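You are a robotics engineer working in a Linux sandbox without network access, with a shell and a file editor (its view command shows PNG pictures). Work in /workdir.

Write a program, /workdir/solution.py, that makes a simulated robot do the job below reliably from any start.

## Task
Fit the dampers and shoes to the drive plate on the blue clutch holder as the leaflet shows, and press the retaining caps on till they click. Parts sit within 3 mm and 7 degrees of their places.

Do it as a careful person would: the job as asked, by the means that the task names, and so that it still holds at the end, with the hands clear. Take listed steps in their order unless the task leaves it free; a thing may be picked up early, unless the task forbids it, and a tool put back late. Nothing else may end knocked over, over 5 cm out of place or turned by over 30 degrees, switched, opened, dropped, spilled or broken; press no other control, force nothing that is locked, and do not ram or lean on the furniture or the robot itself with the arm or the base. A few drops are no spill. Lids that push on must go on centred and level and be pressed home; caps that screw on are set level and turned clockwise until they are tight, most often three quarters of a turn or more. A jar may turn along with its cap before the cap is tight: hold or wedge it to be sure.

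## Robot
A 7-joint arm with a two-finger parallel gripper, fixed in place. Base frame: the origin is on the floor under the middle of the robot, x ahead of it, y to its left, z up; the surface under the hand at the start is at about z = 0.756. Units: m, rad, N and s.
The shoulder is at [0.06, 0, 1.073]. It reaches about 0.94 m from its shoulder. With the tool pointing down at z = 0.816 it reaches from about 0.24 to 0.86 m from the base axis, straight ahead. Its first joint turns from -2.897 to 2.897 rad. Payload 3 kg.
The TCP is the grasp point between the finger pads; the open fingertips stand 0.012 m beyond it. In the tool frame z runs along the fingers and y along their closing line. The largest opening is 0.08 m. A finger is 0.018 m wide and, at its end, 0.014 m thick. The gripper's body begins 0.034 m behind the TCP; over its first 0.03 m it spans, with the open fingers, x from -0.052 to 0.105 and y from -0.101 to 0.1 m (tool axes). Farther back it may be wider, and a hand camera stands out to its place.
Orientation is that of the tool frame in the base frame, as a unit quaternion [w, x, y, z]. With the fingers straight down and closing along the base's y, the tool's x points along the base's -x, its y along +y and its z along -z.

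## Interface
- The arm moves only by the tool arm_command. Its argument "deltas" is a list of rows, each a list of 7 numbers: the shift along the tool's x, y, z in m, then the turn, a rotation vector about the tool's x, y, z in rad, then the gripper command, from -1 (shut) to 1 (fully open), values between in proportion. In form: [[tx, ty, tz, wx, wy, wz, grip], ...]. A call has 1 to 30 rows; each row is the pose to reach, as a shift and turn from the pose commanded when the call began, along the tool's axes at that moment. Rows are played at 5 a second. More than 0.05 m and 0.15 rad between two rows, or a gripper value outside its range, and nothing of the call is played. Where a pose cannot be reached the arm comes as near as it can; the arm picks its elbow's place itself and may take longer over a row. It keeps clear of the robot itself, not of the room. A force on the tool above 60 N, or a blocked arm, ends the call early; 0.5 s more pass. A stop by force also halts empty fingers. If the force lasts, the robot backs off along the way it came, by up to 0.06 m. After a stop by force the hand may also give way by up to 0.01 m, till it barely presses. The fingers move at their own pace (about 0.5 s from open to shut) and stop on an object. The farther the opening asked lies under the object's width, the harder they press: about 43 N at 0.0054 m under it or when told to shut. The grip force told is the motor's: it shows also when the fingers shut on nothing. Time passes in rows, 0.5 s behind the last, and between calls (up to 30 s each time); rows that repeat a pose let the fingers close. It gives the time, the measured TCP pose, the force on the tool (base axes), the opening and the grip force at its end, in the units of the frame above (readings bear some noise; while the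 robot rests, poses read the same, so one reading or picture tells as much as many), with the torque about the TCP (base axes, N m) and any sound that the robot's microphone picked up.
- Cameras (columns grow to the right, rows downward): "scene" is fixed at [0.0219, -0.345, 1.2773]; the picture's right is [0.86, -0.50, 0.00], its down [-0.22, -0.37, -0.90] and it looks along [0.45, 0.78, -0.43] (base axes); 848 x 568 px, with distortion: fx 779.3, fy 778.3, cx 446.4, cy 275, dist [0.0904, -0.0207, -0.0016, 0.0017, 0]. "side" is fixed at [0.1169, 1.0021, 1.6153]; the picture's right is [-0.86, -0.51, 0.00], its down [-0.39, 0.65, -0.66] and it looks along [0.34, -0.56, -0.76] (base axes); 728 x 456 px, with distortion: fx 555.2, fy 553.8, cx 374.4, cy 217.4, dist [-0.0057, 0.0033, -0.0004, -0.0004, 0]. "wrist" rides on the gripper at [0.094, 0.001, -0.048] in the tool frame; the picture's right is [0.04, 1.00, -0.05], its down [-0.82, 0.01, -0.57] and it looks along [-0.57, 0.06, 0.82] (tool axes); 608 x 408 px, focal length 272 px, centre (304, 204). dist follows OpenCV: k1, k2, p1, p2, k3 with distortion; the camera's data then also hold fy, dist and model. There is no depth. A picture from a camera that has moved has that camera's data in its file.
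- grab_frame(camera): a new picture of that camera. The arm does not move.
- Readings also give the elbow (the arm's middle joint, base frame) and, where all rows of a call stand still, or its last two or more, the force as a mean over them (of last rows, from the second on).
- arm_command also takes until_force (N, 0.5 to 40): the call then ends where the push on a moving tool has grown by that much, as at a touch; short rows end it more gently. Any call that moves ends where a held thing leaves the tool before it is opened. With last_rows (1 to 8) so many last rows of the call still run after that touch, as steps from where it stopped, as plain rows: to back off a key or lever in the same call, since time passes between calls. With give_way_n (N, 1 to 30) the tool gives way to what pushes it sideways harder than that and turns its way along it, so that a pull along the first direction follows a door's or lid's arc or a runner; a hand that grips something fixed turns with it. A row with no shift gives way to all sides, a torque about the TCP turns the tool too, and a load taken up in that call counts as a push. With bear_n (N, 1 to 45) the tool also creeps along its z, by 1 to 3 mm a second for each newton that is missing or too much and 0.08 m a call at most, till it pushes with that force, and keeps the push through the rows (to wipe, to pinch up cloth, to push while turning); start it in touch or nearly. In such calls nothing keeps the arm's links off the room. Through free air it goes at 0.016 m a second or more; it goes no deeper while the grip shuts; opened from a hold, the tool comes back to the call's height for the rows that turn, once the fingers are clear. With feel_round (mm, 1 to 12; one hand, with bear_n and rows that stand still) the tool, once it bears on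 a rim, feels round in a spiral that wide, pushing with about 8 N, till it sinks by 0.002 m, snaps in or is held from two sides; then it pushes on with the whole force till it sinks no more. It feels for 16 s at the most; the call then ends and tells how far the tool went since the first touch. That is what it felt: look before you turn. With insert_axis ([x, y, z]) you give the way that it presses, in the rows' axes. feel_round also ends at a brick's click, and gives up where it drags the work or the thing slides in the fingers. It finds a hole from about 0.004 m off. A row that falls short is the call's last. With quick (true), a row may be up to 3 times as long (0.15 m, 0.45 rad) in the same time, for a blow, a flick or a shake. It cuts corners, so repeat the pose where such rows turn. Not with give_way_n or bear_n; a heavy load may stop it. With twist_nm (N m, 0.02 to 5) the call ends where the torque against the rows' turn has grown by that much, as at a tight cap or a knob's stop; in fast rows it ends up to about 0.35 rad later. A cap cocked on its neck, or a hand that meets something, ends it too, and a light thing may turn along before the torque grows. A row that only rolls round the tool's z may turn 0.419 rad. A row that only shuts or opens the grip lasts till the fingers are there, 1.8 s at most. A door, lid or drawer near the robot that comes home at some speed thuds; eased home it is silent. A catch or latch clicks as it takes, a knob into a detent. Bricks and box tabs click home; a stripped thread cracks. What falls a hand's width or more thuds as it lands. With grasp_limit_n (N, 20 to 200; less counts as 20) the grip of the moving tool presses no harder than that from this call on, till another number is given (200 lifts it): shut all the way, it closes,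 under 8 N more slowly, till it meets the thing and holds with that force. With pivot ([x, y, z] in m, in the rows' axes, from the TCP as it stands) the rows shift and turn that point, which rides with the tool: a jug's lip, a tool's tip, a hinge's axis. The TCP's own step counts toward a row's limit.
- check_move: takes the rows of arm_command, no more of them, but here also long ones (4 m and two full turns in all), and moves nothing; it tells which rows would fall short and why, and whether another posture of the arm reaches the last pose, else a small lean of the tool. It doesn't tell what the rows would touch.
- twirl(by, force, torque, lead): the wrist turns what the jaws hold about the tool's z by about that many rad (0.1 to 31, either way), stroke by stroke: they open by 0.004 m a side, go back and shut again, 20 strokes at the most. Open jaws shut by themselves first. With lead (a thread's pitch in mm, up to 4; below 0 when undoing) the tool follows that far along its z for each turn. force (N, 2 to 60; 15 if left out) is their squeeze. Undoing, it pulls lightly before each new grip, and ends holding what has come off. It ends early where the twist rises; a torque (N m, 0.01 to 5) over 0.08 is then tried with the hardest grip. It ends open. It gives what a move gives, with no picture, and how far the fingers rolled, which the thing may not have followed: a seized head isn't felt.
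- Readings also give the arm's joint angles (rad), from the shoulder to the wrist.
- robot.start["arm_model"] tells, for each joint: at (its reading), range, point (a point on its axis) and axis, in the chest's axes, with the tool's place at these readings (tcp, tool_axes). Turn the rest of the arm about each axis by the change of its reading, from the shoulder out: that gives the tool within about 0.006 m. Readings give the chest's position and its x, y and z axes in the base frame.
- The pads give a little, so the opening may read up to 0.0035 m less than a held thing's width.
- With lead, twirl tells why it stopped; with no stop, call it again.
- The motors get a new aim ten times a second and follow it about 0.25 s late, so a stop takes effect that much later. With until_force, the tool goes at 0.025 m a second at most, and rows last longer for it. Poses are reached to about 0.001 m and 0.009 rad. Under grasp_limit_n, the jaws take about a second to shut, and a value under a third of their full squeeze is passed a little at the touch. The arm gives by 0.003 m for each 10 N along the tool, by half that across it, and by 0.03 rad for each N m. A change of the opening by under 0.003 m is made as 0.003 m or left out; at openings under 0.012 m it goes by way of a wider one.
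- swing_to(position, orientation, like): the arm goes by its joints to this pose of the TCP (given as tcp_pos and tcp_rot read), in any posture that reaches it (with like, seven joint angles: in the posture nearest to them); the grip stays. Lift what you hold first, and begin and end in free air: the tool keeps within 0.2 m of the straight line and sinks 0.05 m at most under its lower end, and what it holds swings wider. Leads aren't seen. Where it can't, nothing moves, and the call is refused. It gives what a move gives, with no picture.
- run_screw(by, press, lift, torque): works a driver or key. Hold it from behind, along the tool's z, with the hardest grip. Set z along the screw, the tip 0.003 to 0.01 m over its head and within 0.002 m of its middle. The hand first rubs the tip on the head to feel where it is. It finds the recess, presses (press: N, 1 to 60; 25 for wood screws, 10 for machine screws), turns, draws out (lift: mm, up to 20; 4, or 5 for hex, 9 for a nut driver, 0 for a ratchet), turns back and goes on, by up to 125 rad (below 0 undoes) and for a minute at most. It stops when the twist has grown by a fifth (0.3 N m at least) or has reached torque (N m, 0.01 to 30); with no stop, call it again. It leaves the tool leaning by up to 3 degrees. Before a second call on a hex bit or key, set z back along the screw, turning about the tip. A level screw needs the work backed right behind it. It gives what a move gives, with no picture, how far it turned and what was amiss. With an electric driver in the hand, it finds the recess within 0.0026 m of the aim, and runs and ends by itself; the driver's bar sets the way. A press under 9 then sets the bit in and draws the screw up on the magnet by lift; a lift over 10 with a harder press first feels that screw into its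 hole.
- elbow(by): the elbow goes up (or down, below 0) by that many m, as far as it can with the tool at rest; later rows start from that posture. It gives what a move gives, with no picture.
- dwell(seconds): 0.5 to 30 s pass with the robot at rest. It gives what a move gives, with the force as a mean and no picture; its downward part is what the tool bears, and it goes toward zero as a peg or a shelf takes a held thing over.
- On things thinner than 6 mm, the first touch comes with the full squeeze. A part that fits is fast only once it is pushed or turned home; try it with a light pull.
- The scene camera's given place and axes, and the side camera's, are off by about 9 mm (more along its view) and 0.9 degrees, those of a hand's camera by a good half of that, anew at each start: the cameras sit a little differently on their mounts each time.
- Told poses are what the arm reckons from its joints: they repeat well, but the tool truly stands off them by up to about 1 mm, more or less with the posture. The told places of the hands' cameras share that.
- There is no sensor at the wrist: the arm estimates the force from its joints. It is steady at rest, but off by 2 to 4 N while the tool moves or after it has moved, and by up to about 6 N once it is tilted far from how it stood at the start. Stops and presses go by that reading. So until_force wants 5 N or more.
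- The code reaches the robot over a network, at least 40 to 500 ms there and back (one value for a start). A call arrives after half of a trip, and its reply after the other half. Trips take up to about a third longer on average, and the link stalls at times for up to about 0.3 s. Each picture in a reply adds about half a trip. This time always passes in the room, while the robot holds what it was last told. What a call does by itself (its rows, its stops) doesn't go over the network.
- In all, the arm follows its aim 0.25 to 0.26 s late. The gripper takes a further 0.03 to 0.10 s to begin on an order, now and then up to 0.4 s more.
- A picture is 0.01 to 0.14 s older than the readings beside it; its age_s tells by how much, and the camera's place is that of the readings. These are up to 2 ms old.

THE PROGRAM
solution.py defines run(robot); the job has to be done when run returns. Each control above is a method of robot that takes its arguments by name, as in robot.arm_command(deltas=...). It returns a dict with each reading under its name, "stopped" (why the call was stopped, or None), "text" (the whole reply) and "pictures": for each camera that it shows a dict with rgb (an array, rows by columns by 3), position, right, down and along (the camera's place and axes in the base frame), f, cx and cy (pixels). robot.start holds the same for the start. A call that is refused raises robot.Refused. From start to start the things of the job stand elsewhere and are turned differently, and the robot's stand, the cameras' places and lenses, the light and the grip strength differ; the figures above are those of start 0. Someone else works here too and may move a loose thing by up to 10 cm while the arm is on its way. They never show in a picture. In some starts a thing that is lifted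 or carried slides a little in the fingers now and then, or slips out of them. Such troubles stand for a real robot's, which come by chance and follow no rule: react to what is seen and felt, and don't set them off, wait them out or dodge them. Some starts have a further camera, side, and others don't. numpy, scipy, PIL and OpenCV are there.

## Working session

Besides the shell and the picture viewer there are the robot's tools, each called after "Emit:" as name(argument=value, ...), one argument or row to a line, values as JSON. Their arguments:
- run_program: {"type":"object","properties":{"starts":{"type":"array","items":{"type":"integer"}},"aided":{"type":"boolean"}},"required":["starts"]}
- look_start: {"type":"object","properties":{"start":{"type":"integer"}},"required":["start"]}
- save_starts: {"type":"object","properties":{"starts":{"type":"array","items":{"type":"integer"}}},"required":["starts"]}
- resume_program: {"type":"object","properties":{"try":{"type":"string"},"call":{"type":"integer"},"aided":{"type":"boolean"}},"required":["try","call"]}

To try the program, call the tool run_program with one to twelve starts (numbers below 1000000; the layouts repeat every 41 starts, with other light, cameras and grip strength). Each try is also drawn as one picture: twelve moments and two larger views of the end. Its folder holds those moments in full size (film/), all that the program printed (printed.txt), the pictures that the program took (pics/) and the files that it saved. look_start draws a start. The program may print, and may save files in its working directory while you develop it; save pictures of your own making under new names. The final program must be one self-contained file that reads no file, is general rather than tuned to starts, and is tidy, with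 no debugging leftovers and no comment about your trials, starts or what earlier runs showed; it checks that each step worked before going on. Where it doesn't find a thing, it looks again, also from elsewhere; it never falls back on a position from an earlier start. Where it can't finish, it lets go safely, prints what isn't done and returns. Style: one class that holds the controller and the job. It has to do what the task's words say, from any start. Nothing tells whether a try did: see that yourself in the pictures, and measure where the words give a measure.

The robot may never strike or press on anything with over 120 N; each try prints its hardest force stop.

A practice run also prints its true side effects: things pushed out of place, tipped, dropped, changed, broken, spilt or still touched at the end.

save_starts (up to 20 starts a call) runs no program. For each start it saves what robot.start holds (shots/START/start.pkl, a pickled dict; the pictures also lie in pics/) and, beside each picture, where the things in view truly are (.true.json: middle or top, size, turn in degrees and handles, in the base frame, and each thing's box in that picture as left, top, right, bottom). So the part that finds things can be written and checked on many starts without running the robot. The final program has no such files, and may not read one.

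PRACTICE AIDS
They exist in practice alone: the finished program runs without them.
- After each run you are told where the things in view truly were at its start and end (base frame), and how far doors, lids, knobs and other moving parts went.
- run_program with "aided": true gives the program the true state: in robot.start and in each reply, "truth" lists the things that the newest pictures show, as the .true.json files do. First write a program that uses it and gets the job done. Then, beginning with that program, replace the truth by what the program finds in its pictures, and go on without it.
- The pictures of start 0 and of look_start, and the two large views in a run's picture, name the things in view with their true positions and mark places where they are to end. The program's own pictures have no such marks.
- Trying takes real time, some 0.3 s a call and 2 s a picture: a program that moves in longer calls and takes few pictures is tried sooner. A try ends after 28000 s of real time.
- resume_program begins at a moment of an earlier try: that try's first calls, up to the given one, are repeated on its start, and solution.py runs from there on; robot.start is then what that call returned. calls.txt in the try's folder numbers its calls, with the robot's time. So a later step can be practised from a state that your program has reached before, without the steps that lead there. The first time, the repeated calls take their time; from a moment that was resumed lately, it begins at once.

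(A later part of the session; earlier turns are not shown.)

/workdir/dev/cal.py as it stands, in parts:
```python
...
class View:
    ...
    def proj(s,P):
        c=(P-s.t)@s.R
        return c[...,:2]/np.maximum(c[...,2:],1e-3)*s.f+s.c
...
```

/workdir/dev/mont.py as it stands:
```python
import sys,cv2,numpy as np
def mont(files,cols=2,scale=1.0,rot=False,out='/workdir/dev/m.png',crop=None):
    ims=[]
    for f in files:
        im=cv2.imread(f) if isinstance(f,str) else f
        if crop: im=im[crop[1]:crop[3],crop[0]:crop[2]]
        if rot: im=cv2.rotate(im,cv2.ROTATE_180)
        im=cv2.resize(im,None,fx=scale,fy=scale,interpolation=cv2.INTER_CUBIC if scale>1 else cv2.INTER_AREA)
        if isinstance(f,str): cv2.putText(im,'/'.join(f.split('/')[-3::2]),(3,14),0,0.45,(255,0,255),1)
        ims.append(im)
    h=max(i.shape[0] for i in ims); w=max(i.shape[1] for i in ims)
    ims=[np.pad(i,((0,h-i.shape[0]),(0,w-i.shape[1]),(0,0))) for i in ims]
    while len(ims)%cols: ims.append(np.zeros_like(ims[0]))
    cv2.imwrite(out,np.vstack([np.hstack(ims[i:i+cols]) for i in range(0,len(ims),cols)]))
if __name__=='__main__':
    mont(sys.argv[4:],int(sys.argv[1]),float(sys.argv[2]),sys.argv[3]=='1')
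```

Emit:
run_program(
  starts=[0],
  aided=true,
)

```text
start 0: the program ran to its end; ended at 129 s after 100 calls; force stops 0; side effects: none; picture: runs/008_start0/film.png
truly, at the start (base frame, m): clutch holder middle [0.424, 0.302, 0.788], turned -172.0 degrees; rubber damper middle [0.434, 0.124, 0.773], turned 129.0 degrees; clutch shoe middle [0.34, 0.517, 0.774], turned -133.0 degrees; rubber damper middle [0.403, 0.172, 0.773], turned -38.0 degrees; clutch shoe middle [0.428, 0.512, 0.774], turned -25.0 degrees; rubber damper middle [0.477, 0.105, 0.773], turned 145.0 degrees; clutch shoe middle [0.548, 0.45, 0.764], turned -46.0 degrees; retaining cap middle [0.511, 0.096, 0.772], turned 33.0 degrees; retaining cap middle [0.557, 0.128, 0.772], turned -115.0 degrees; retaining cap middle [0.592, 0.127, 0.762], turned -138.0 degrees; damper board middle [0.483, 0.151, 0.762], turned -77.0 degrees; broken clip middle [0.603, 0.35, 0.758], turned -93.0 degrees
truly, at the end (base frame, m): clutch holder middle [0.423, 0.303, 0.788], turned -171.0 degrees; rubber damper middle [0.398, 0.272, 0.8], turned 133.0 degrees; clutch shoe middle [0.34, 0.517, 0.774], turned -133.0 degrees; rubber damper middle [0.462, 0.296, 0.8], turned -36.0 degrees; clutch shoe middle [0.449, 0.282, 0.801], turned -82.0 degrees; rubber damper middle [0.409, 0.34, 0.8], turned 148.0 degrees; clutch shoe middle [0.548, 0.45, 0.764], turned -46.0 degrees; retaining cap middle [0.43, 0.261, 0.814], turned 33.0 degrees; retaining cap middle [0.557, 0.128, 0.772], turned -115.0 degrees; retaining cap middle [0.592, 0.127, 0.762], turned -138.0 degrees; damper board middle [0.483, 0.151, 0.762], turned -77.0 degrees; broken clip middle [0.603, 0.35, 0.758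], turned -93.0 degrees; shoe board middle [0.416, 0.51, 0.762], turned -84.0 degrees; hand file middle [0.815, 0.245, 0.761], turned -42.0 degrees; snap ring middle [0.828, 0.359, 0.8], turned -29.0 degrees; ring gear middle [0.828, 0.359, 0.79], turned -29.0 degrees
5] o 0.04 0.0 | []
grip 77.8 [0.4352 0.5165 0.7827] e [ 0.6  0.3 -0.4] [ 1. -6. -0.] F [0.5, 0.0, 1.2] T [-0.06, 0.11, -0.05] o 0.0266 42.8 | []
above 84.7 [0.4564 0.2783 0.8352] e [-0.1  0.2 -0.2] [-1. -3. -2.] F [0.3, 1.6, -0.6] T [-0.16, 0.11, -0.1] o 0.0266 43.2 | []
ins 88.3 [0.4567 0.2777 0.8311] e [0. 0. 0.] [0. 0. 0.] F [0.3, 0.7, -0.9] T [-0.08, 0.08, -0.02] o 0.0267 43.3 | ['stopped in row 8: the force ']
push 89.8 [0.4569 0.2778 0.8303] e [0.2 0.1 2.2] [-4. -2.  0.] F [3.1, -2.0, 4.4] T [-0.23, 0.24, 0.04] o 0.0267 42.8 | []
ins 91.4 [0.4573 0.2774 0.8257] e [0. 0. 0.] [0. 0. 0.] F [4.0, -1.4, -0.9] T [-0.05, 0.1, 0.09] o 0.0267 42.2 | ['stopped in row 5: the force ']
open 94.1 [0.4562 0.278  0.8261] e [-1.1  0.6  0.4] [-2. -1.  3.] F [3.1, -2.2, -1.4] T [0.06, 0.21, -0.05] o 0.0305 0.0 | []
at 100.8 [0.5097 0.097  0.7811] e [-1.4  1.4 -0.4] [1. 4. 1.] F [1.0, -0.8, 0.5] T [0.09, 0.1, 0.03] o 0.0277 0.0 | []
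grip 103.2 [0.5096 0.0969 0.7815] e [-1.5  1.3  0. ] [-1.  4.  1.] F [0.9, -1.0, 0.7] T [0.12, 0.1, 0.03] o 0.0134 43.4 | []
above 109.3 [0.4289 0.2622 0.8353] e [-1.3  1.5  0.6] [-1.  4.  1.] F [0.8, -0.2, 0.4] T [-0.02, 0.05, 0.06] o 0.0134 42.9 | []
ins 113.2 [0.4287 0.2615 0.8298] e [0. 0. 0.] [0. 0. 0.] F [-0.5, -0.3, 0.4] T [-0.03, -0.06, 0.13] o 0.0134 43.1 | ['stopped in row 9: the force ']
push 114.6 [0.429  0.2612 0.8291] e [ 0.3 -0.3  2.3] [-3.  4. -1.] F [-4.1, -4.6, 9.0] T [-0.1, 0.01, 0.14] o 0.0134 43.1 | []
push 116.1 [0.4288 0.2608 0.8253] e [ 0.1 -0.7  1.5] [-1.  6. -1.] F [-2.3, -2.6, 1.1] T [-0.13, 0.05, 0.1] o 0.0134 42.8 | []
push 117.5 [0.4286 0.2611 0.8239] e [-0.1 -0.4  3.1] [-0.  2. -1.] F [-3.3, -5.2, 11.1] T [0.02, 0.15, 0.1] o 0.0134 42.9 | []
push 119.0 [0.4287 0.2608 0.8231] e [ 0.  -0.7  5.3] [-0.  2. -1.] F [-4.2, -5.7, 15.0] T [-0.01, 0.12, 0.06] o 0.0134 43.0 | ['heard: snap']
push 120.4 [0.4287 0.2608 0.8231] e [ 0.  -0.7  8.3] [-4. -3.  1.] F [-6.1, -7.5, 22.9] T [-0.04, 0.15, 0.07] o 0.0134 42.7 | []
push 121.9 [0.4287 0.2608 0.823 ] e [ 0.  -0.7 11.2] [-1. -4. -1.] F [-8.3, -9.0, 30.5] T [-0.03, 0.19, 0.06] o 0.0134 42.9 | []
push 123.3 [0.4288 0.2609 0.8228] e [ 0.1 -0.6 14. ] [ 1. -6.  1.] F [-10.4, -10.5, 38.1] T [-0.02, 0.21, 0.07] o 0.0134 43.1 | []
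relax 124.2 [0.4289 0.2608 0.8229] e [ 0.1 -0.1  0.1] [ 0. -2. -1.] F [-0.3, -1.9, 5.4] T [0.06, 0.08, 0.08] o 0.0134 43.3 | []
open 125.6 [0.4288 0.2608 0.8229] e [ 0.  -0.1  0.1] [ 0. -0.  1.] F [0.7, -0.5, 0.6] T [0.03, 0.05, 0.06] o 0.0204 0.1 | []
```

```bash
cd /workdir; cut -c1-300 runs/008_start0/printed.txt | head -27; python3 -c "
import sys,glob
sys.path.insert(0,'dev')
from mont import mont
f=sorted(glob.glob('runs/008_start0/pics/*wrist.png'))[1:]
mont([f[i] for i in (1,2,11,12,13,14,15,16,18,19,20)],4,1,True,crop=(90,130,500,408))
"
```

```text
at 3.6 [0.4773 0.1045 0.7819] e [-0.1  0.2  0.4] [-4. -1. -3.] F [1.4, -0.7, 1.1] T [0.15, 0.16, -0.07] o 0.0276 0.1 | []
grip 6.1 [0.4771 0.1045 0.7814] e [-0.3  0.2 -0.1] [-4. -1. -1.] F [0.9, -0.8, 1.2] T [0.16, 0.13, -0.04] o 0.0099 43.1 | []
above 14.3 [0.4105 0.3387 0.8235] e [ 0.2 -0.1  0.3] [-4. -1. -1.] F [0.2, -0.4, 0.3] T [0.09, -0.01, 0.02] o 0.0099 42.6 | []
ins 19.8 [0.4102 0.3394 0.808 ] e [0. 0. 0.] [0. 0. 0.] F [-0.6, -0.1, 0.0] T [0.15, -0.05, -0.08] o 0.0118 43.3 | ['stopped in row 18: the force']
push 21.2 [0.4102 0.3394 0.808 ] e [0. 0. 3.] [-2. -2. -1.] F [-2.5, -2.1, 7.1] T [0.16, -0.03, -0.08] o 0.0118 43.0 | []
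open 22.7 [0.41   0.3397 0.808 ] e [-0.2  0.3  3. ] [-4. -1. -1.] F [-1.1, 1.3, -0.8] T [0.05, -0.05, -0.05] o 0.0176 0.2 | []
at 29.6 [0.4346 0.1237 0.7806] e [ 0.6 -0.3 -0.9] [2. 2. 1.] F [1.3, -0.5, -0.3] T [0.11, 0.14, -0.04] o 0.0279 0.1 | []
grip 32.6 [0.4345 0.1237 0.7809] e [ 0.5 -0.3 -0.6] [2. 2. 3.] F [1.3, -0.6, -0.4] T [0.11, 0.15, -0.04] o 0.0109 19.3 | []
above 38.9 [0.4003 0.2717 0.823 ] e [ 0.2 -0.4 -0.2] [2. 2. 3.] F [0.6, -0.1, 0.8] T [-0.03, 0.19, 0.01] o 0.0108 18.3 | []
ins 42.4 [0.4002 0.2715 0.8181] e [0. 0. 0.] [0. 0. 0.] F [0.7, 0.0, 0.4] T [-0.01, 0.28, 0.03] o 0.0118 21.7 | ['stopped in row 7: the force ']
push 43.8 [0.4002 0.2715 0.818 ] e [0.  0.  2.9] [2. 2. 3.] F [-1.2, -1.8, 8.0] T [-0.05, 0.34, 0.03] o 0.0118 22.5 | []
open 45.3 [0.4001 0.2715 0.818 ] e [-0.1  0.   2.9] [2. 2. 3.] F [0.2, 0.2, 0.4] T [-0.12, 0.2, 0.04] o 0.0178 0.0 | []
at 51.4 [0.4036 0.172  0.7817] e [0.6 0.  0.2] [2. 2. 3.] F [0.6, -0.1, 0.4] T [-0.16, 0.11, 0.05] o 0.0279 0.2 | []
grip 54.4 [0.4034 0.1719 0.7818] e [ 0.4 -0.1  0.3] [2. 2. 3.] F [0.5, -0.1, 0.4] T [-0.16, 0.11, 0.06] o 0.0112 17.9 | []
above 60.5 [0.4632 0.2957 0.824 ] e [ 0.7 -0.   0.8] [4. 1. 1.] F [-0.7, -0.1, 1.2] T [0.04, -0.1, 0.04] o 0.0112 17.7 | []
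ins 64.3 [0.4631 0.2954 0.8192] e [0. 0. 0.] [0. 0. 0.] F [0.5, -0.1, 0.7] T [0.07, 0.0, -0.05] o 0.012 21.3 | ['stopped in row 8: the force ']
push 65.7 [0.4631 0.2953 0.8154] e [ 0.  -0.1 -0.8] [4. 1. 1.] F [0.2, -0.5, 1.1] T [0.08, -0.02, -0.03] o 0.012 21.8 | []
open 67.1 [0.4625 0.2957 0.8161] e [-0.6  0.3 -0.1] [4. 1. 1.] F [0.2, 0.1, 1.4] T [0.11, -0.05, -0.07] o 0.0181 0.1 | []
at 75.4 [0.4352 0.5167 0.7825] e [ 0.6  0.5 -0.6] [-1. -4. -0.] F [0.3, 0.2, 1.4] T [-0.09, 0.12, -0.05] o 0.04 0.0 | []
grip 77.8 [0.4352 0.5165 0.7827] e [ 0.6  0.3 -0.4] [ 1. -6. -0.] F [0.5, 0.0, 1.2] T [-0.06, 0.11, -0.05] o 0.0266 42.8 | []
above 84.7 [0.4564 0.2783 0.8352] e [-0.1  0.2 -0.2] [-1. -3. -2.] F [0.3, 1.6, -0.6] T [-0.16, 0.11, -0.1] o 0.0266 43.2 | []
ins 88.3 [0.4567 0.2777 0.8311] e [0. 0. 0.] [0. 0. 0.] F [0.3, 0.7, -0.9] T [-0.08, 0.08, -0.02] o 0.0267 43.3 | ['stopped in row 8: the force ']
push 89.8 [0.4569 0.2778 0.8303] e [0.2 0.1 2.2] [-4. -2.  0.] F [3.1, -2.0, 4.4] T [-0.23, 0.24, 0.04] o 0.0267 42.8 | []
ins 91.4 [0.4573 0.2774 0.8257] e [0. 0. 0.] [0. 0. 0.] F [4.0, -1.4, -0.9] T [-0.05, 0.1, 0.09] o 0.0267 42.2 | ['stopped in row 5: the force ']
open 94.1 [0.4562 0.278  0.8261] e [-1.1  0.6  0.4] [-2. -1.  3.] F [3.1, -2.2, -1.4] T [0.06, 0.21, -0.05] o 0.0305 0.0 | []
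at 100.8 [0.5097 0.097  0.7811] e [-1.4  1.4 -0.4] [1. 4. 1.] F [1.0, -0.8, 0.5] T [0.09, 0.1, 0.03] o 0.0277 0.0 | []
grip 103.2 [0.5096 0.0969 0.7815] e [-1.5  1.3  0. ] [-1.  4.  1.] F [0.9, -1.0, 0.7] T [0.12, 0.1, 0.03] o 0.0134 43.4 | []
```

View /workdir/dev/m.png

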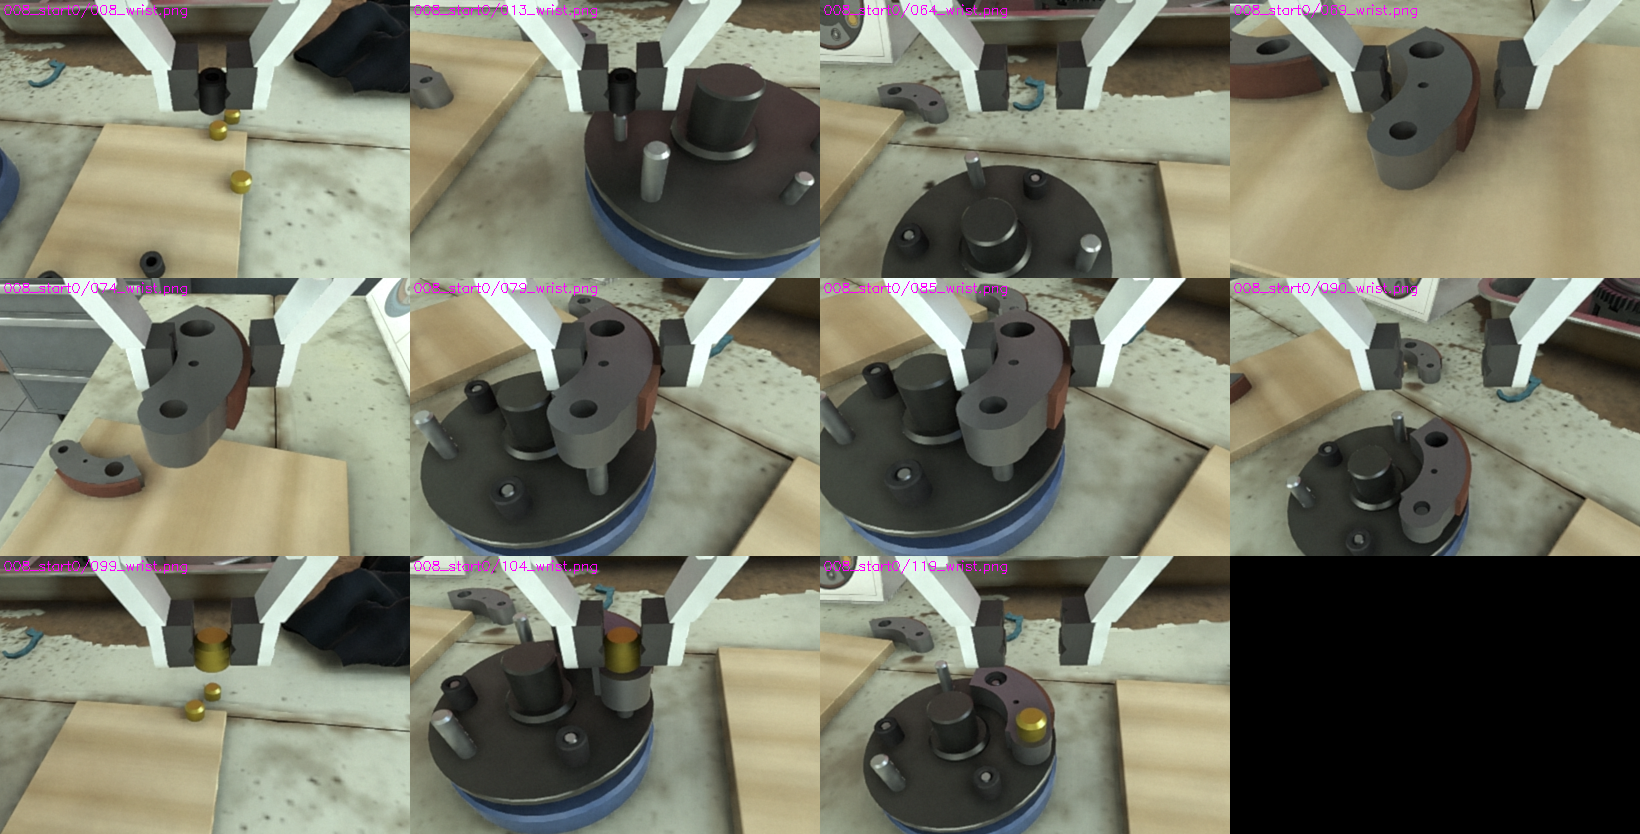

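```bash
cd /workdir
cat > dev/t2.py <<'E'
import sys; sys.path.insert(0,'dev')
from cal import *
from mont import mont
import json,glob
def truth(s):
    th={}
    for f in glob.glob(f'shots/{s}/pics/*.true.json'):
        for t in json.load(open(f))['things']: th[(t['name'],tuple(t['centre']))]=t
    return list(th.values())
ims=[]
for s in range(43):
    d=pickle.load(open(f'shots/{s}/start.pkl','rb')); v=View(d['pictures']['wrist'])
    H=[t for t in truth(s) if t['name']=='clutch holder'][0]['centre']
    uv=v.proj(np.array(H))
    if 30<uv[0]<580 and 30<uv[1]<380:
        ims.append(cv2.getRectSubPix(v.rgb,(130,130),tuple(uv))[...,::-1])
mont(ims,10,1,True)
E
python3 dev/t2.py
```

```text
(no output)
```

View /workdir/dev/m.png

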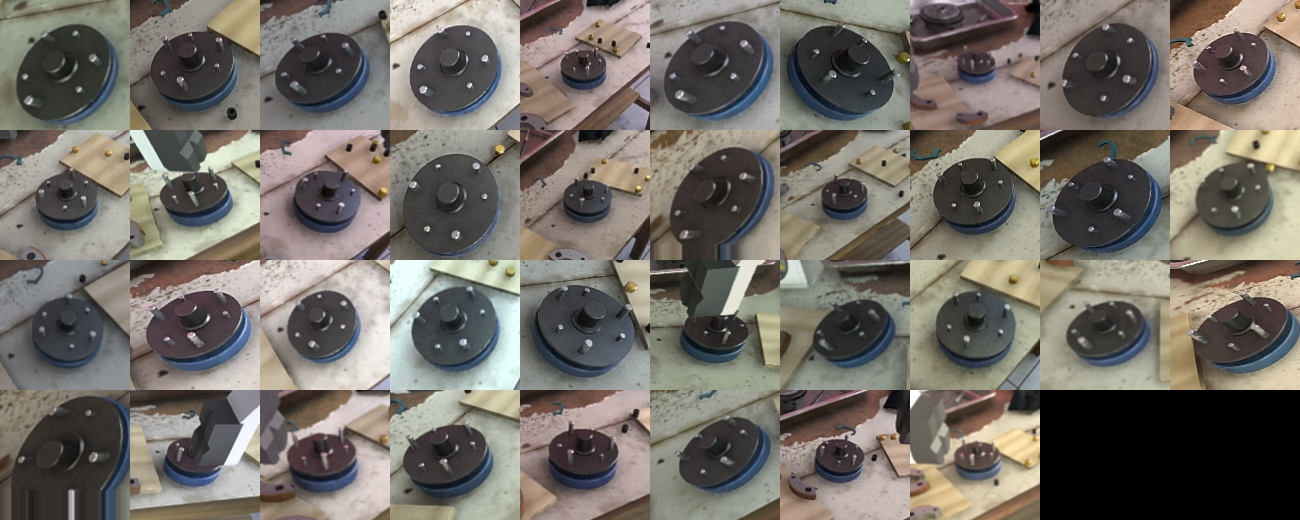

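```bash
cd /workdir; df -h . | tail -1; cat > dev/gather.py <<'E'
import cv2, pickle
import numpy as np
from scipy.spatial.transform import Rotation
MM=1e-3
UP=np.array([0.,0,1]); SHOULDER=np.array([0.06,0,1.073])
def turn(v): return Rotation.from_rotvec(v).as_matrix()
def rotvec(R): return Rotation.from_matrix(R).as_rotvec()
def frame(p,R=np.eye(3)):
    T=np.eye(4); T[:3,:3]=R; T[:3,3]=p; return T
def hand(yaw,pitch=0.,roll=0.): return Rotation.from_euler('ZYX',[yaw,np.pi+pitch,roll]).as_matrix()
def heading(a): return np.stack([np.cos(a),np.sin(a),0*a],-1)
def azimuth(p): return np.arctan2(p[...,1]-SHOULDER[1],p[...,0]-SHOULDER[0])
def radius(p): return np.hypot(p[...,1]-SHOULDER[1],p[...,0]-SHOULDER[0])
inv=np.linalg.inv
class G:
    def __init__(s,robot):
        s.robot=robot; s.read(robot.start); s.aim=s.pose.copy(); s.log=[]; s.table=0.756
        pic=robot.start['pictures']['wrist']
        s.mount=inv(s.pose)@s.told(pic)
    def told(s,pic): return frame(pic['position'],turn(rotvec(np.array([pic['right'],pic['down'],pic['along']]).T)))
    def read(s,r):
        s.last=r; w,x,y,z=r['tcp_rot']; s.pose=frame(r['tcp_pos'],Rotation.from_quat([x,y,z,w]).as_matrix())
    def move(s,T,hold=2):
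        rel=inv(s.aim)@T; d=np.r_[rel[:3,3],rotvec(rel[:3,:3])]
        n=int(max(np.linalg.norm(d[:3])/0.04,np.linalg.norm(d[3:])/0.14))+1
        rows=[list(map(float,d*min(k,n)/n))+[1.0] for k in range(1,n+1+hold)]
        s.read(s.robot.arm_command(deltas=rows)); s.aim=T.copy()
        if s.last['stopped'] or 'out of reach' in s.last['text']:
            print('!!',s.last['stopped'],[l for l in s.last['text'].split('\n') if 'reach' in l]); s.aim=s.pose.copy()
    def snap(s,name):
        r=s.robot.grab_frame(camera='wrist'); pic=r['pictures']['wrist']
        s.log.append((name,{k:v for k,v in pic.items() if k!='rgb'},{k:v for k,v in s.last.items() if k not in('truth','pictures')})); s.truth=r['truth']
        return pic
    def spot(s,pic):
        T=s.told(pic); rgb=cv2.GaussianBlur(pic['rgb'].astype(np.float32),(0,0),1)+10
        blue=np.log(rgb[...,2]/rgb[...,0]); lum=np.log(rgb.mean(2))
        def at(img,P):
            c=(P-T[:3,3])@T[:3,:3]; uv=(c[...,:2]/np.maximum(c[...,2:],1e-3)*pic['f']+[303.5,203.5]).astype(np.float32)
            return cv2.remap(img,uv[...,0],uv[...,1],cv2.INTER_LINEAR,borderValue=np.nan)
        a=np.arange(-0.6,0.6,0.006); X,Y=np.meshgrid(a+T[0,3],a+T[1,3]); C=np.dstack([X,Y,0*X+s.table])
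        toward=np.arctan2(T[1,3]-Y,T[0,3]-X); ang=np.linspace(0,2*np.pi,12,endpoint=False)
        ring=np.median([np.max([at(blue,C+0.058*heading(toward+k)+z*UP) for z in (0.005,0.015)],0) for k in np.linspace(-.9,.9,7)],0)
        inner=[C+0.04*heading(toward+k)+0.038*UP for k in ang]
        outer=[C+0.078*heading(toward+k)+0.038*UP for k in ang[3:10]]
        dark=np.median([at(lum,p) for p in outer],0)-np.percentile([at(lum,p) for p in inner],80,0)
        ring-=np.maximum(np.median([at(blue,p) for p in outer],0),np.median([at(blue,p) for p in inner],0))
        sc=cv2.blur(np.nan_to_num(np.clip(ring,0,.6)*np.clip(dark,0,.6)/.36).astype(np.float32),(3,3))*(radius(C)<0.85)
        k=np.unravel_index(np.argmax(sc),sc.shape)
        return C[k],sc[k],sc[np.linalg.norm(C-C[k],axis=2)>0.08].max()
def run(robot):
    g=G(robot); az0=azimuth(g.pose[:3,3]); z=g.table+0.28
    for da in (0,-.7,.7,-1.4,1.4):
        a=az0+da
        g.move(frame(np.r_[(SHOULDER+0.36*heading(a))[:2],z],hand(a)))
        H,sc,sc2=g.spot(g.snap('find')); print('spot',H,sc,sc2)
        if sc>0.5: break
    a,r=azimuth(H),radius(H)
    for dr,pitch,ts in [(-0.12,0.15,[0.3,0.15,0,-0.15,-0.3]),(0.06,0,[-0.3,-0.15,0,0.15,0.3])]:
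        for t in ts:
            b=a+t/r
            g.move(frame(np.r_[(SHOULDER+min(r+dr,0.75)*heading(b))[:2],z],hand(b,pitch))); g.snap('survey')
    def view(P,R,d): 
        return frame(P-R@g.mount[:3,2]*d-R@g.mount[:3,3],R)
    g.move(frame(H+UP*0.25,hand(a)),0)
    for yaw,pitch,d in [(-1.5,0.1,0.15),(-0.8,0.4,0.17),(0,-0.15,0.14),(0,0.35,0.19),(0.8,0.0,0.14),(1.6,0.4,0.17),(2.4,0.15,0.15)]:
        g.move(view(H+0.04*UP,hand(a+yaw,pitch),d)); g.snap('cal')
    things=g.truth
    parts=[t for t in things if t['name'] in('clutch shoe','rubber damper','retaining cap')]
    seen=set()
    for i,t in sorted(enumerate(parts),key=lambda it:azimuth(np.array(it[1]['centre']))):
        P=np.array(t['centre']); low=t['foot_top_z'][0]<things[0]['foot_top_z'][0]+0.004
        if (t['name'],low) in seen and t['tilt']==0 and radius(P)<0.83: continue
        seen.add((t['name'],low))
        b=azimuth(P); R=hand(b,0 if radius(P)<0.75 else -0.35 if radius(P)<0.83 else -0.6)
        hgt=0.09 if np.linalg.norm((P-H)[:2])>0.19 else 0.125
        for k,(fw,lat) in enumerate([(0.06,-0.045),(0.06,0.045)]):
            if radius(P)>0.83: fw=0.11; hgt=0.07
            T=frame(P-fw*heading(b)+lat*heading(b+np.pi/2)+hgt*UP-R@g.mount[:3,3],R)
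            if k==0: g.move(frame(np.r_[T[:2,3],g.table+0.12],R),0)
            g.move(T); g.snap(f'part{i}')
        g.move(frame(np.r_[T[:2,3],g.table+0.12],R),0)
    pickle.dump((g.log,things,parts,g.mount),open('log.pkl','wb'))
E
cp dev/gather.py solution.py
```

```text
/dev/vda        252G  1.7G   80G   3% /
```

Emit:
run_program(
  starts=[1,9,22,28],
  aided=true,
)

```text
start 1: the program ran to its end; ended at 67 s after 55 calls; force stops 0; side effects: none; picture: runs/009_start1/film.png
truly, at the start (base frame, m): clutch holder middle [0.337, 0.614, 0.798], turned -153.0 degrees; rubber damper middle [0.502, 0.398, 0.773], turned -83.0 degrees; clutch shoe middle [0.133, 0.694, 0.785], turned -16.0 degrees; rubber damper middle [0.524, 0.484, 0.773], turned 94.0 degrees; clutch shoe middle [0.215, 0.743, 0.785], turned 164.0 degrees; rubber damper middle [0.275, 0.559, 0.773], turned -179.0 degrees; clutch shoe middle [0.256, 0.768, 0.785], turned -19.0 degrees; retaining cap middle [0.354, 0.489, 0.782], turned 127.0 degrees; retaining cap middle [0.469, 0.478, 0.782], turned -112.0 degrees; retaining cap middle [0.389, 0.458, 0.782], turned -95.0 degrees; shoe board middle [0.215, 0.728, 0.772], turned -46.0 degrees; damper board middle [0.437, 0.514, 0.771], turned -35.0 degrees; broken clip middle [0.49, 0.703, 0.768], turned -48.0 degrees
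truly, at the end (base frame, m): clutch holder middle [0.337, 0.614, 0.798], turned -153.0 degrees; rubber damper middle [0.502, 0.398, 0.773], turned -83.0 degrees; clutch shoe middle [0.133, 0.694, 0.785], turned -16.0 degrees; rubber damper middle [0.524, 0.484, 0.773], turned 94.0 degrees; clutch shoe middle [0.215, 0.743, 0.785], turned 164.0 degrees; rubber damper middle [0.275, 0.559, 0.773], turned -179.0 degrees; clutch shoe middle [0.256, 0.768, 0.785], turned -19.0 degrees; retaining cap middle [0.354, 0.489, 0.782], turned 127.0 degrees; retaining cap middle [0.469, 0.478, 0.782], turned -112.0 degrees; retaining cap middle [0.389, 0.458, 0.782], turned -95.0 degrees; shoe board middle [0.215, 0.728, 0.772], turned -46.0 degrees; clutch leaflet middle [0.241, 1.096, 0.905], turned -50.0 degrees; broken clip middle [0.49, 0.703, 0.768], turned -48.0 degrees; 16 mm bolt middle [0.545, 0.965, 0.772], turned -10.0 degrees; damper board middle [0.437, 0.514, 0.771], turned -35.0 degrees; 12 mm bolt middle [0.562, 0.96, 0.773], turned -55.0 degrees
spot [0.3447 0.6265 0.756 ] 0.9602732 0.4627142

start 9: the program ran to its end; ended at 111 s after 79 calls; force stops 0; side effects: none; picture: runs/009_start9/film.png
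truly, at the start (base frame, m): clutch holder middle [0.56, 0.509, 0.782], turned -159.0 degrees; rubber damper middle [0.54, 0.257, 0.767], turned 125.0 degrees; clutch shoe middle [0.353, 0.497, 0.769], turned 153.0 degrees; rubber damper middle [0.642, 0.334, 0.767], turned 17.0 degrees; clutch shoe middle [0.391, 0.623, 0.769], turned 122.0 degrees; rubber damper middle [0.632, 0.418, 0.757], turned -118.0 degrees; clutch shoe middle [0.486, 0.728, 0.758], turned -157.0 degrees; retaining cap middle [0.555, 0.347, 0.766], turned -124.0 degrees; retaining cap middle [0.671, 0.384, 0.757], turned 167.0 degrees; retaining cap middle [0.59, 0.255, 0.766], turned 162.0 degrees
truly, at the end (base frame, m): clutch holder middle [0.56, 0.509, 0.782], turned -159.0 degrees; rubber damper middle [0.54, 0.257, 0.767], turned 125.0 degrees; clutch shoe middle [0.353, 0.497, 0.769], turned 153.0 degrees; rubber damper middle [0.642, 0.334, 0.767], turned 17.0 degrees; clutch shoe middle [0.391, 0.623, 0.769], turned 122.0 degrees; rubber damper middle [0.632, 0.418, 0.757], turned -118.0 degrees; clutch shoe middle [0.486, 0.728, 0.758], turned -157.0 degrees; retaining cap middle [0.555, 0.347, 0.766], turned -124.0 degrees; retaining cap middle [0.671, 0.384, 0.757], turned 167.0 degrees; retaining cap middle [0.59, 0.255, 0.766], turned 162.0 degrees; shoe board middle [0.403, 0.605, 0.757], turned -57.0 degrees; clutch leaflet middle [0.571, 0.985, 0.89], turned -55.0 degrees; broken clip middle [0.661, 0.532, 0.753], turned 73.0 degrees; 16 mm bolt middle [0.792, 0.763, 0.758], turned -21.0 degrees; 12 mm bolt middle [0.807, 0.772, 0.758], turned 14.0 degrees; guide pin middle [0.797, 0.794, 0.758], turned -52.0 degrees
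spot [0.1585 0.4737 0.756 ] 0.44300267 0.16783495
spot [0.3626 0.2989 0.756 ] 0.3546503 0.26929942
!! None ["out of reach, approached as far as the arm can: row 9 (row 9: the arm would meet the robot's body; short by 0.028 m and 0.087 rad)"]
spot [0.138 0.429 0.756] 0.44350693 0.113672875
spot [0.5629 0.5037 0.756 ] 0.53172284 0.31603903
!! None ['out of reach, approached as far as the arm can: row 4 (row 4: the arm is stretched; short by 0.005 m and 0.052 rad)']

start 22: the program ran to its end; ended at 107 s after 73 calls; force stops 0; side effects: none; picture: runs/009_start22/film.png
truly, at the start (base frame, m): clutch holder middle [0.415, 0.579, 0.784], turned -14.0 degrees; rubber damper middle [0.528, 0.551, 0.768], turned 156.0 degrees; clutch shoe middle [0.185, 0.693, 0.768], turned -175.0 degrees; rubber damper middle [0.434, 0.436, 0.758], turned -83.0 degrees; clutch shoe middle [0.301, 0.678, 0.759], turned -94.0 degrees; rubber damper middle [0.53, 0.429, 0.768], turned 10.0 degrees; clutch shoe middle [0.247, 0.819, 0.768], turned 22.0 degrees; retaining cap middle [0.484, 0.466, 0.767], turned -102.0 degrees; retaining cap middle [0.479, 0.526, 0.759], turned -130.0 degrees; retaining cap middle [0.566, 0.535, 0.767], turned -178.0 degrees; shoe board middle [0.205, 0.714, 0.756], turned -44.0 degrees; damper board middle [0.545, 0.509, 0.756], turned -22.0 degrees
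truly, at the end (base frame, m): clutch holder middle [0.415, 0.579, 0.784], turned -14.0 degrees; rubber damper middle [0.528, 0.551, 0.768], turned 156.0 degrees; clutch shoe middle [0.185, 0.693, 0.768], turned -175.0 degrees; rubber damper middle [0.434, 0.436, 0.758], turned -83.0 degrees; clutch shoe middle [0.301, 0.678, 0.759], turned -94.0 degrees; rubber damper middle [0.53, 0.429, 0.768], turned 10.0 degrees; clutch shoe middle [0.247, 0.819, 0.768], turned 22.0 degrees; retaining cap middle [0.484, 0.466, 0.767], turned -102.0 degrees; retaining cap middle [0.479, 0.526, 0.759], turned -130.0 degrees; retaining cap middle [0.566, 0.535, 0.767], turned -178.0 degrees; shoe board middle [0.205, 0.714, 0.756], turned -44.0 degrees; clutch leaflet middle [0.248, 1.067, 0.889], turned -38.0 degrees; 16 mm bolt middle [0.546, 0.958, 0.758], turned -3.0 degrees; 12 mm bolt middle [0.557, 0.972, 0.758], turned 32.0 degrees; guide pin middle [0.541, 0.99, 0.759], turned -34.0 degrees; 12 mm bolt middle [0.564, 0.955, 0.758], turned -48.0 degrees
spot [0.4058 0.5828 0.756 ] 0.78306496 0.31580332

start 28: the program ran to its end; ended at 122 s after 75 calls; force stops 0; side effects: none; picture: runs/009_start28/film.png
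truly, at the start (base frame, m): clutch holder middle [0.684, 0.178, 0.791], turned -33.0 degrees; rubber damper middle [0.69, -0.029, 0.774], turned 165.0 degrees; clutch shoe middle [0.606, 0.486, 0.773], turned -98.0 degrees; rubber damper middle [0.582, 0.022, 0.774], turned 130.0 degrees; clutch shoe middle [0.731, 0.401, 0.774], turned 131.0 degrees; rubber damper middle [0.634, 0.036, 0.774], turned 122.0 degrees; clutch shoe middle [0.823, 0.463, 0.774], turned -100.0 degrees; retaining cap middle [0.754, -0.03, 0.763], turned 112.0 degrees; retaining cap middle [0.599, -0.009, 0.773], turned -102.0 degrees; retaining cap middle [0.594, 0.05, 0.773], turned -174.0 degrees
truly, at the end (base frame, m): clutch holder middle [0.684, 0.178, 0.791], turned -33.0 degrees; rubber damper middle [0.69, -0.029, 0.774], turned 165.0 degrees; clutch shoe middle [0.606, 0.486, 0.773], turned -98.0 degrees; rubber damper middle [0.582, 0.022, 0.774], turned 130.0 degrees; clutch shoe middle [0.731, 0.401, 0.774], turned 131.0 degrees; rubber damper middle [0.634, 0.036, 0.774], turned 122.0 degrees; clutch shoe middle [0.823, 0.463, 0.774], turned -100.0 degrees; retaining cap middle [0.754, -0.03, 0.763], turned 112.0 degrees; retaining cap middle [0.599, -0.009, 0.773], turned -102.0 degrees; retaining cap middle [0.594, 0.05, 0.773], turned -174.0 degrees; shoe board middle [0.72, 0.425, 0.762], turned -96.0 degrees; clutch leaflet middle [1.038, 0.562, 0.887], turned -89.0 degrees
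spot [0.4109 0.3251 0.756 ] 0.41522598 0.17343877
spot [0.6696 0.168  0.756 ] 1.0 0.35077554
```

```bash
cd /workdir; ls runs
```

```text
004_start0
005_start0
006_start0
007_start0
008_start0
009_start1
009_start22
009_start28
009_start9
```

```bash
cd /workdir; python3 -c "
import sys,glob,pickle
sys.path.insert(0,'dev')
from mont import mont
fs=[]
for s,ks in [(28,[2,4,9,11]),(9,[0,1,2,3])]:
    f=sorted(glob.glob(f'runs/009_start{s}/pics/*wrist.png'))[1:]
    fs+=[f[k] for k in ks]
for s in (9,22,28):
    f=sorted(glob.glob(f'runs/009_start{s}/pics/*wrist.png'))[1:]
    log,th,parts,m=pickle.load(open(f'runs/009_start{s}/log.pkl','rb'))
    print(len(f),len(log))
    fs+=[f[k] for k,l in enumerate(log) if l[0].startswith('part') and (parts[int(l[0][4:])]['tilt']>0 or parts[int(l[0][4:])]['centre'][0]>0.8)]
mont(fs,4,0.7,True)
"
```

```text
33 33
30 30
31 31
```

View /workdir/dev/m.png

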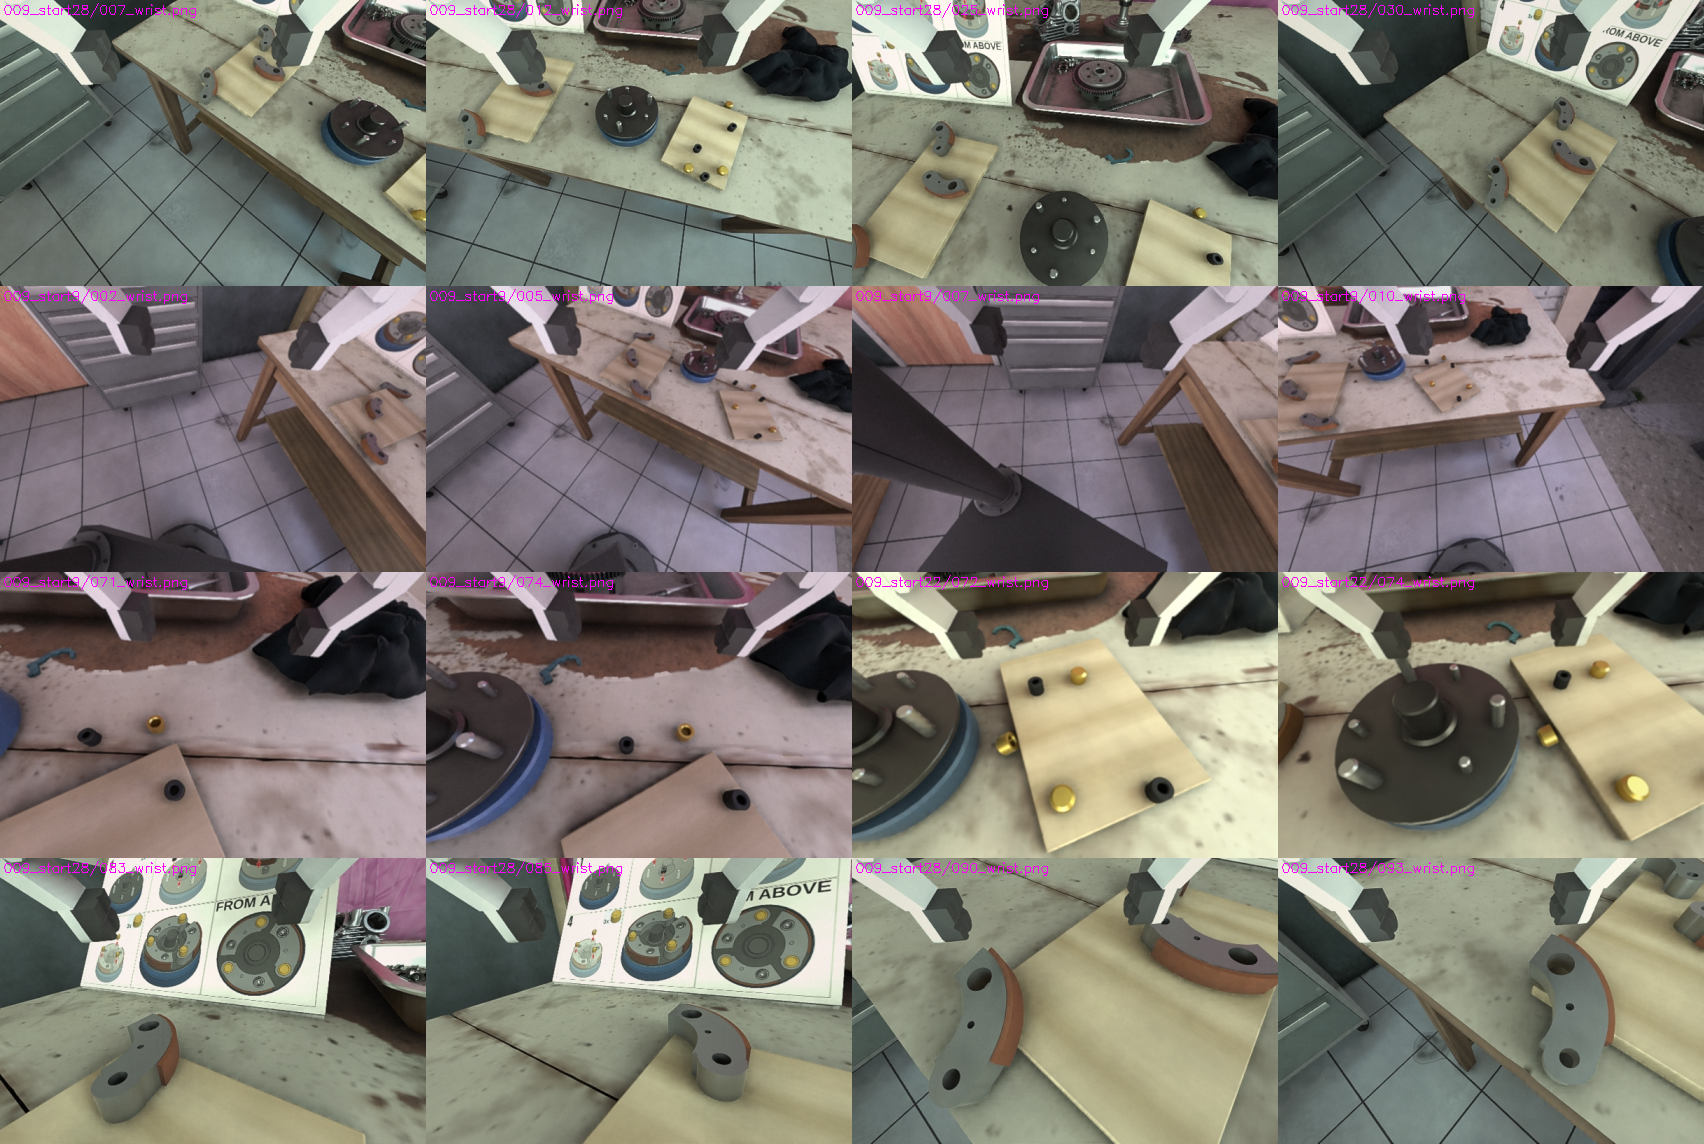

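```bash
cd /workdir; python3 - <<'E'
s=open('dev/gather.py').read()
s=s.replace("az0=azimuth(g.pose[:3,3]);","sp=robot.start['pictures']['scene']; az0=azimuth(sp['position']+sp['along']*(g.table-sp['position'][2])/sp['along'][2]);")
s=s.replace("for da in (0,-.7,.7,-1.4,1.4):","for da in (-.7,0):").replace("0.36*heading(a)","0.48*heading(a)")
s=s.replace("print('spot',H,sc,sc2)\n        if sc>0.5: break\n","pass\n    H=np.array([t for t in g.truth if t['name']=='clutch holder'][0]['centre']); H[2]=g.table\n")
s=s.replace("(-0.12,0.15,","(-0.05,0.15,").replace("(0.06,0,[","(0.10,0,[").replace("min(r+dr,0.75)","min(r+dr,0.66+dr)")
open('dev/gather.py','w').write(s)
E
cp dev/gather.py solution.py
```

```text
(no output)
```

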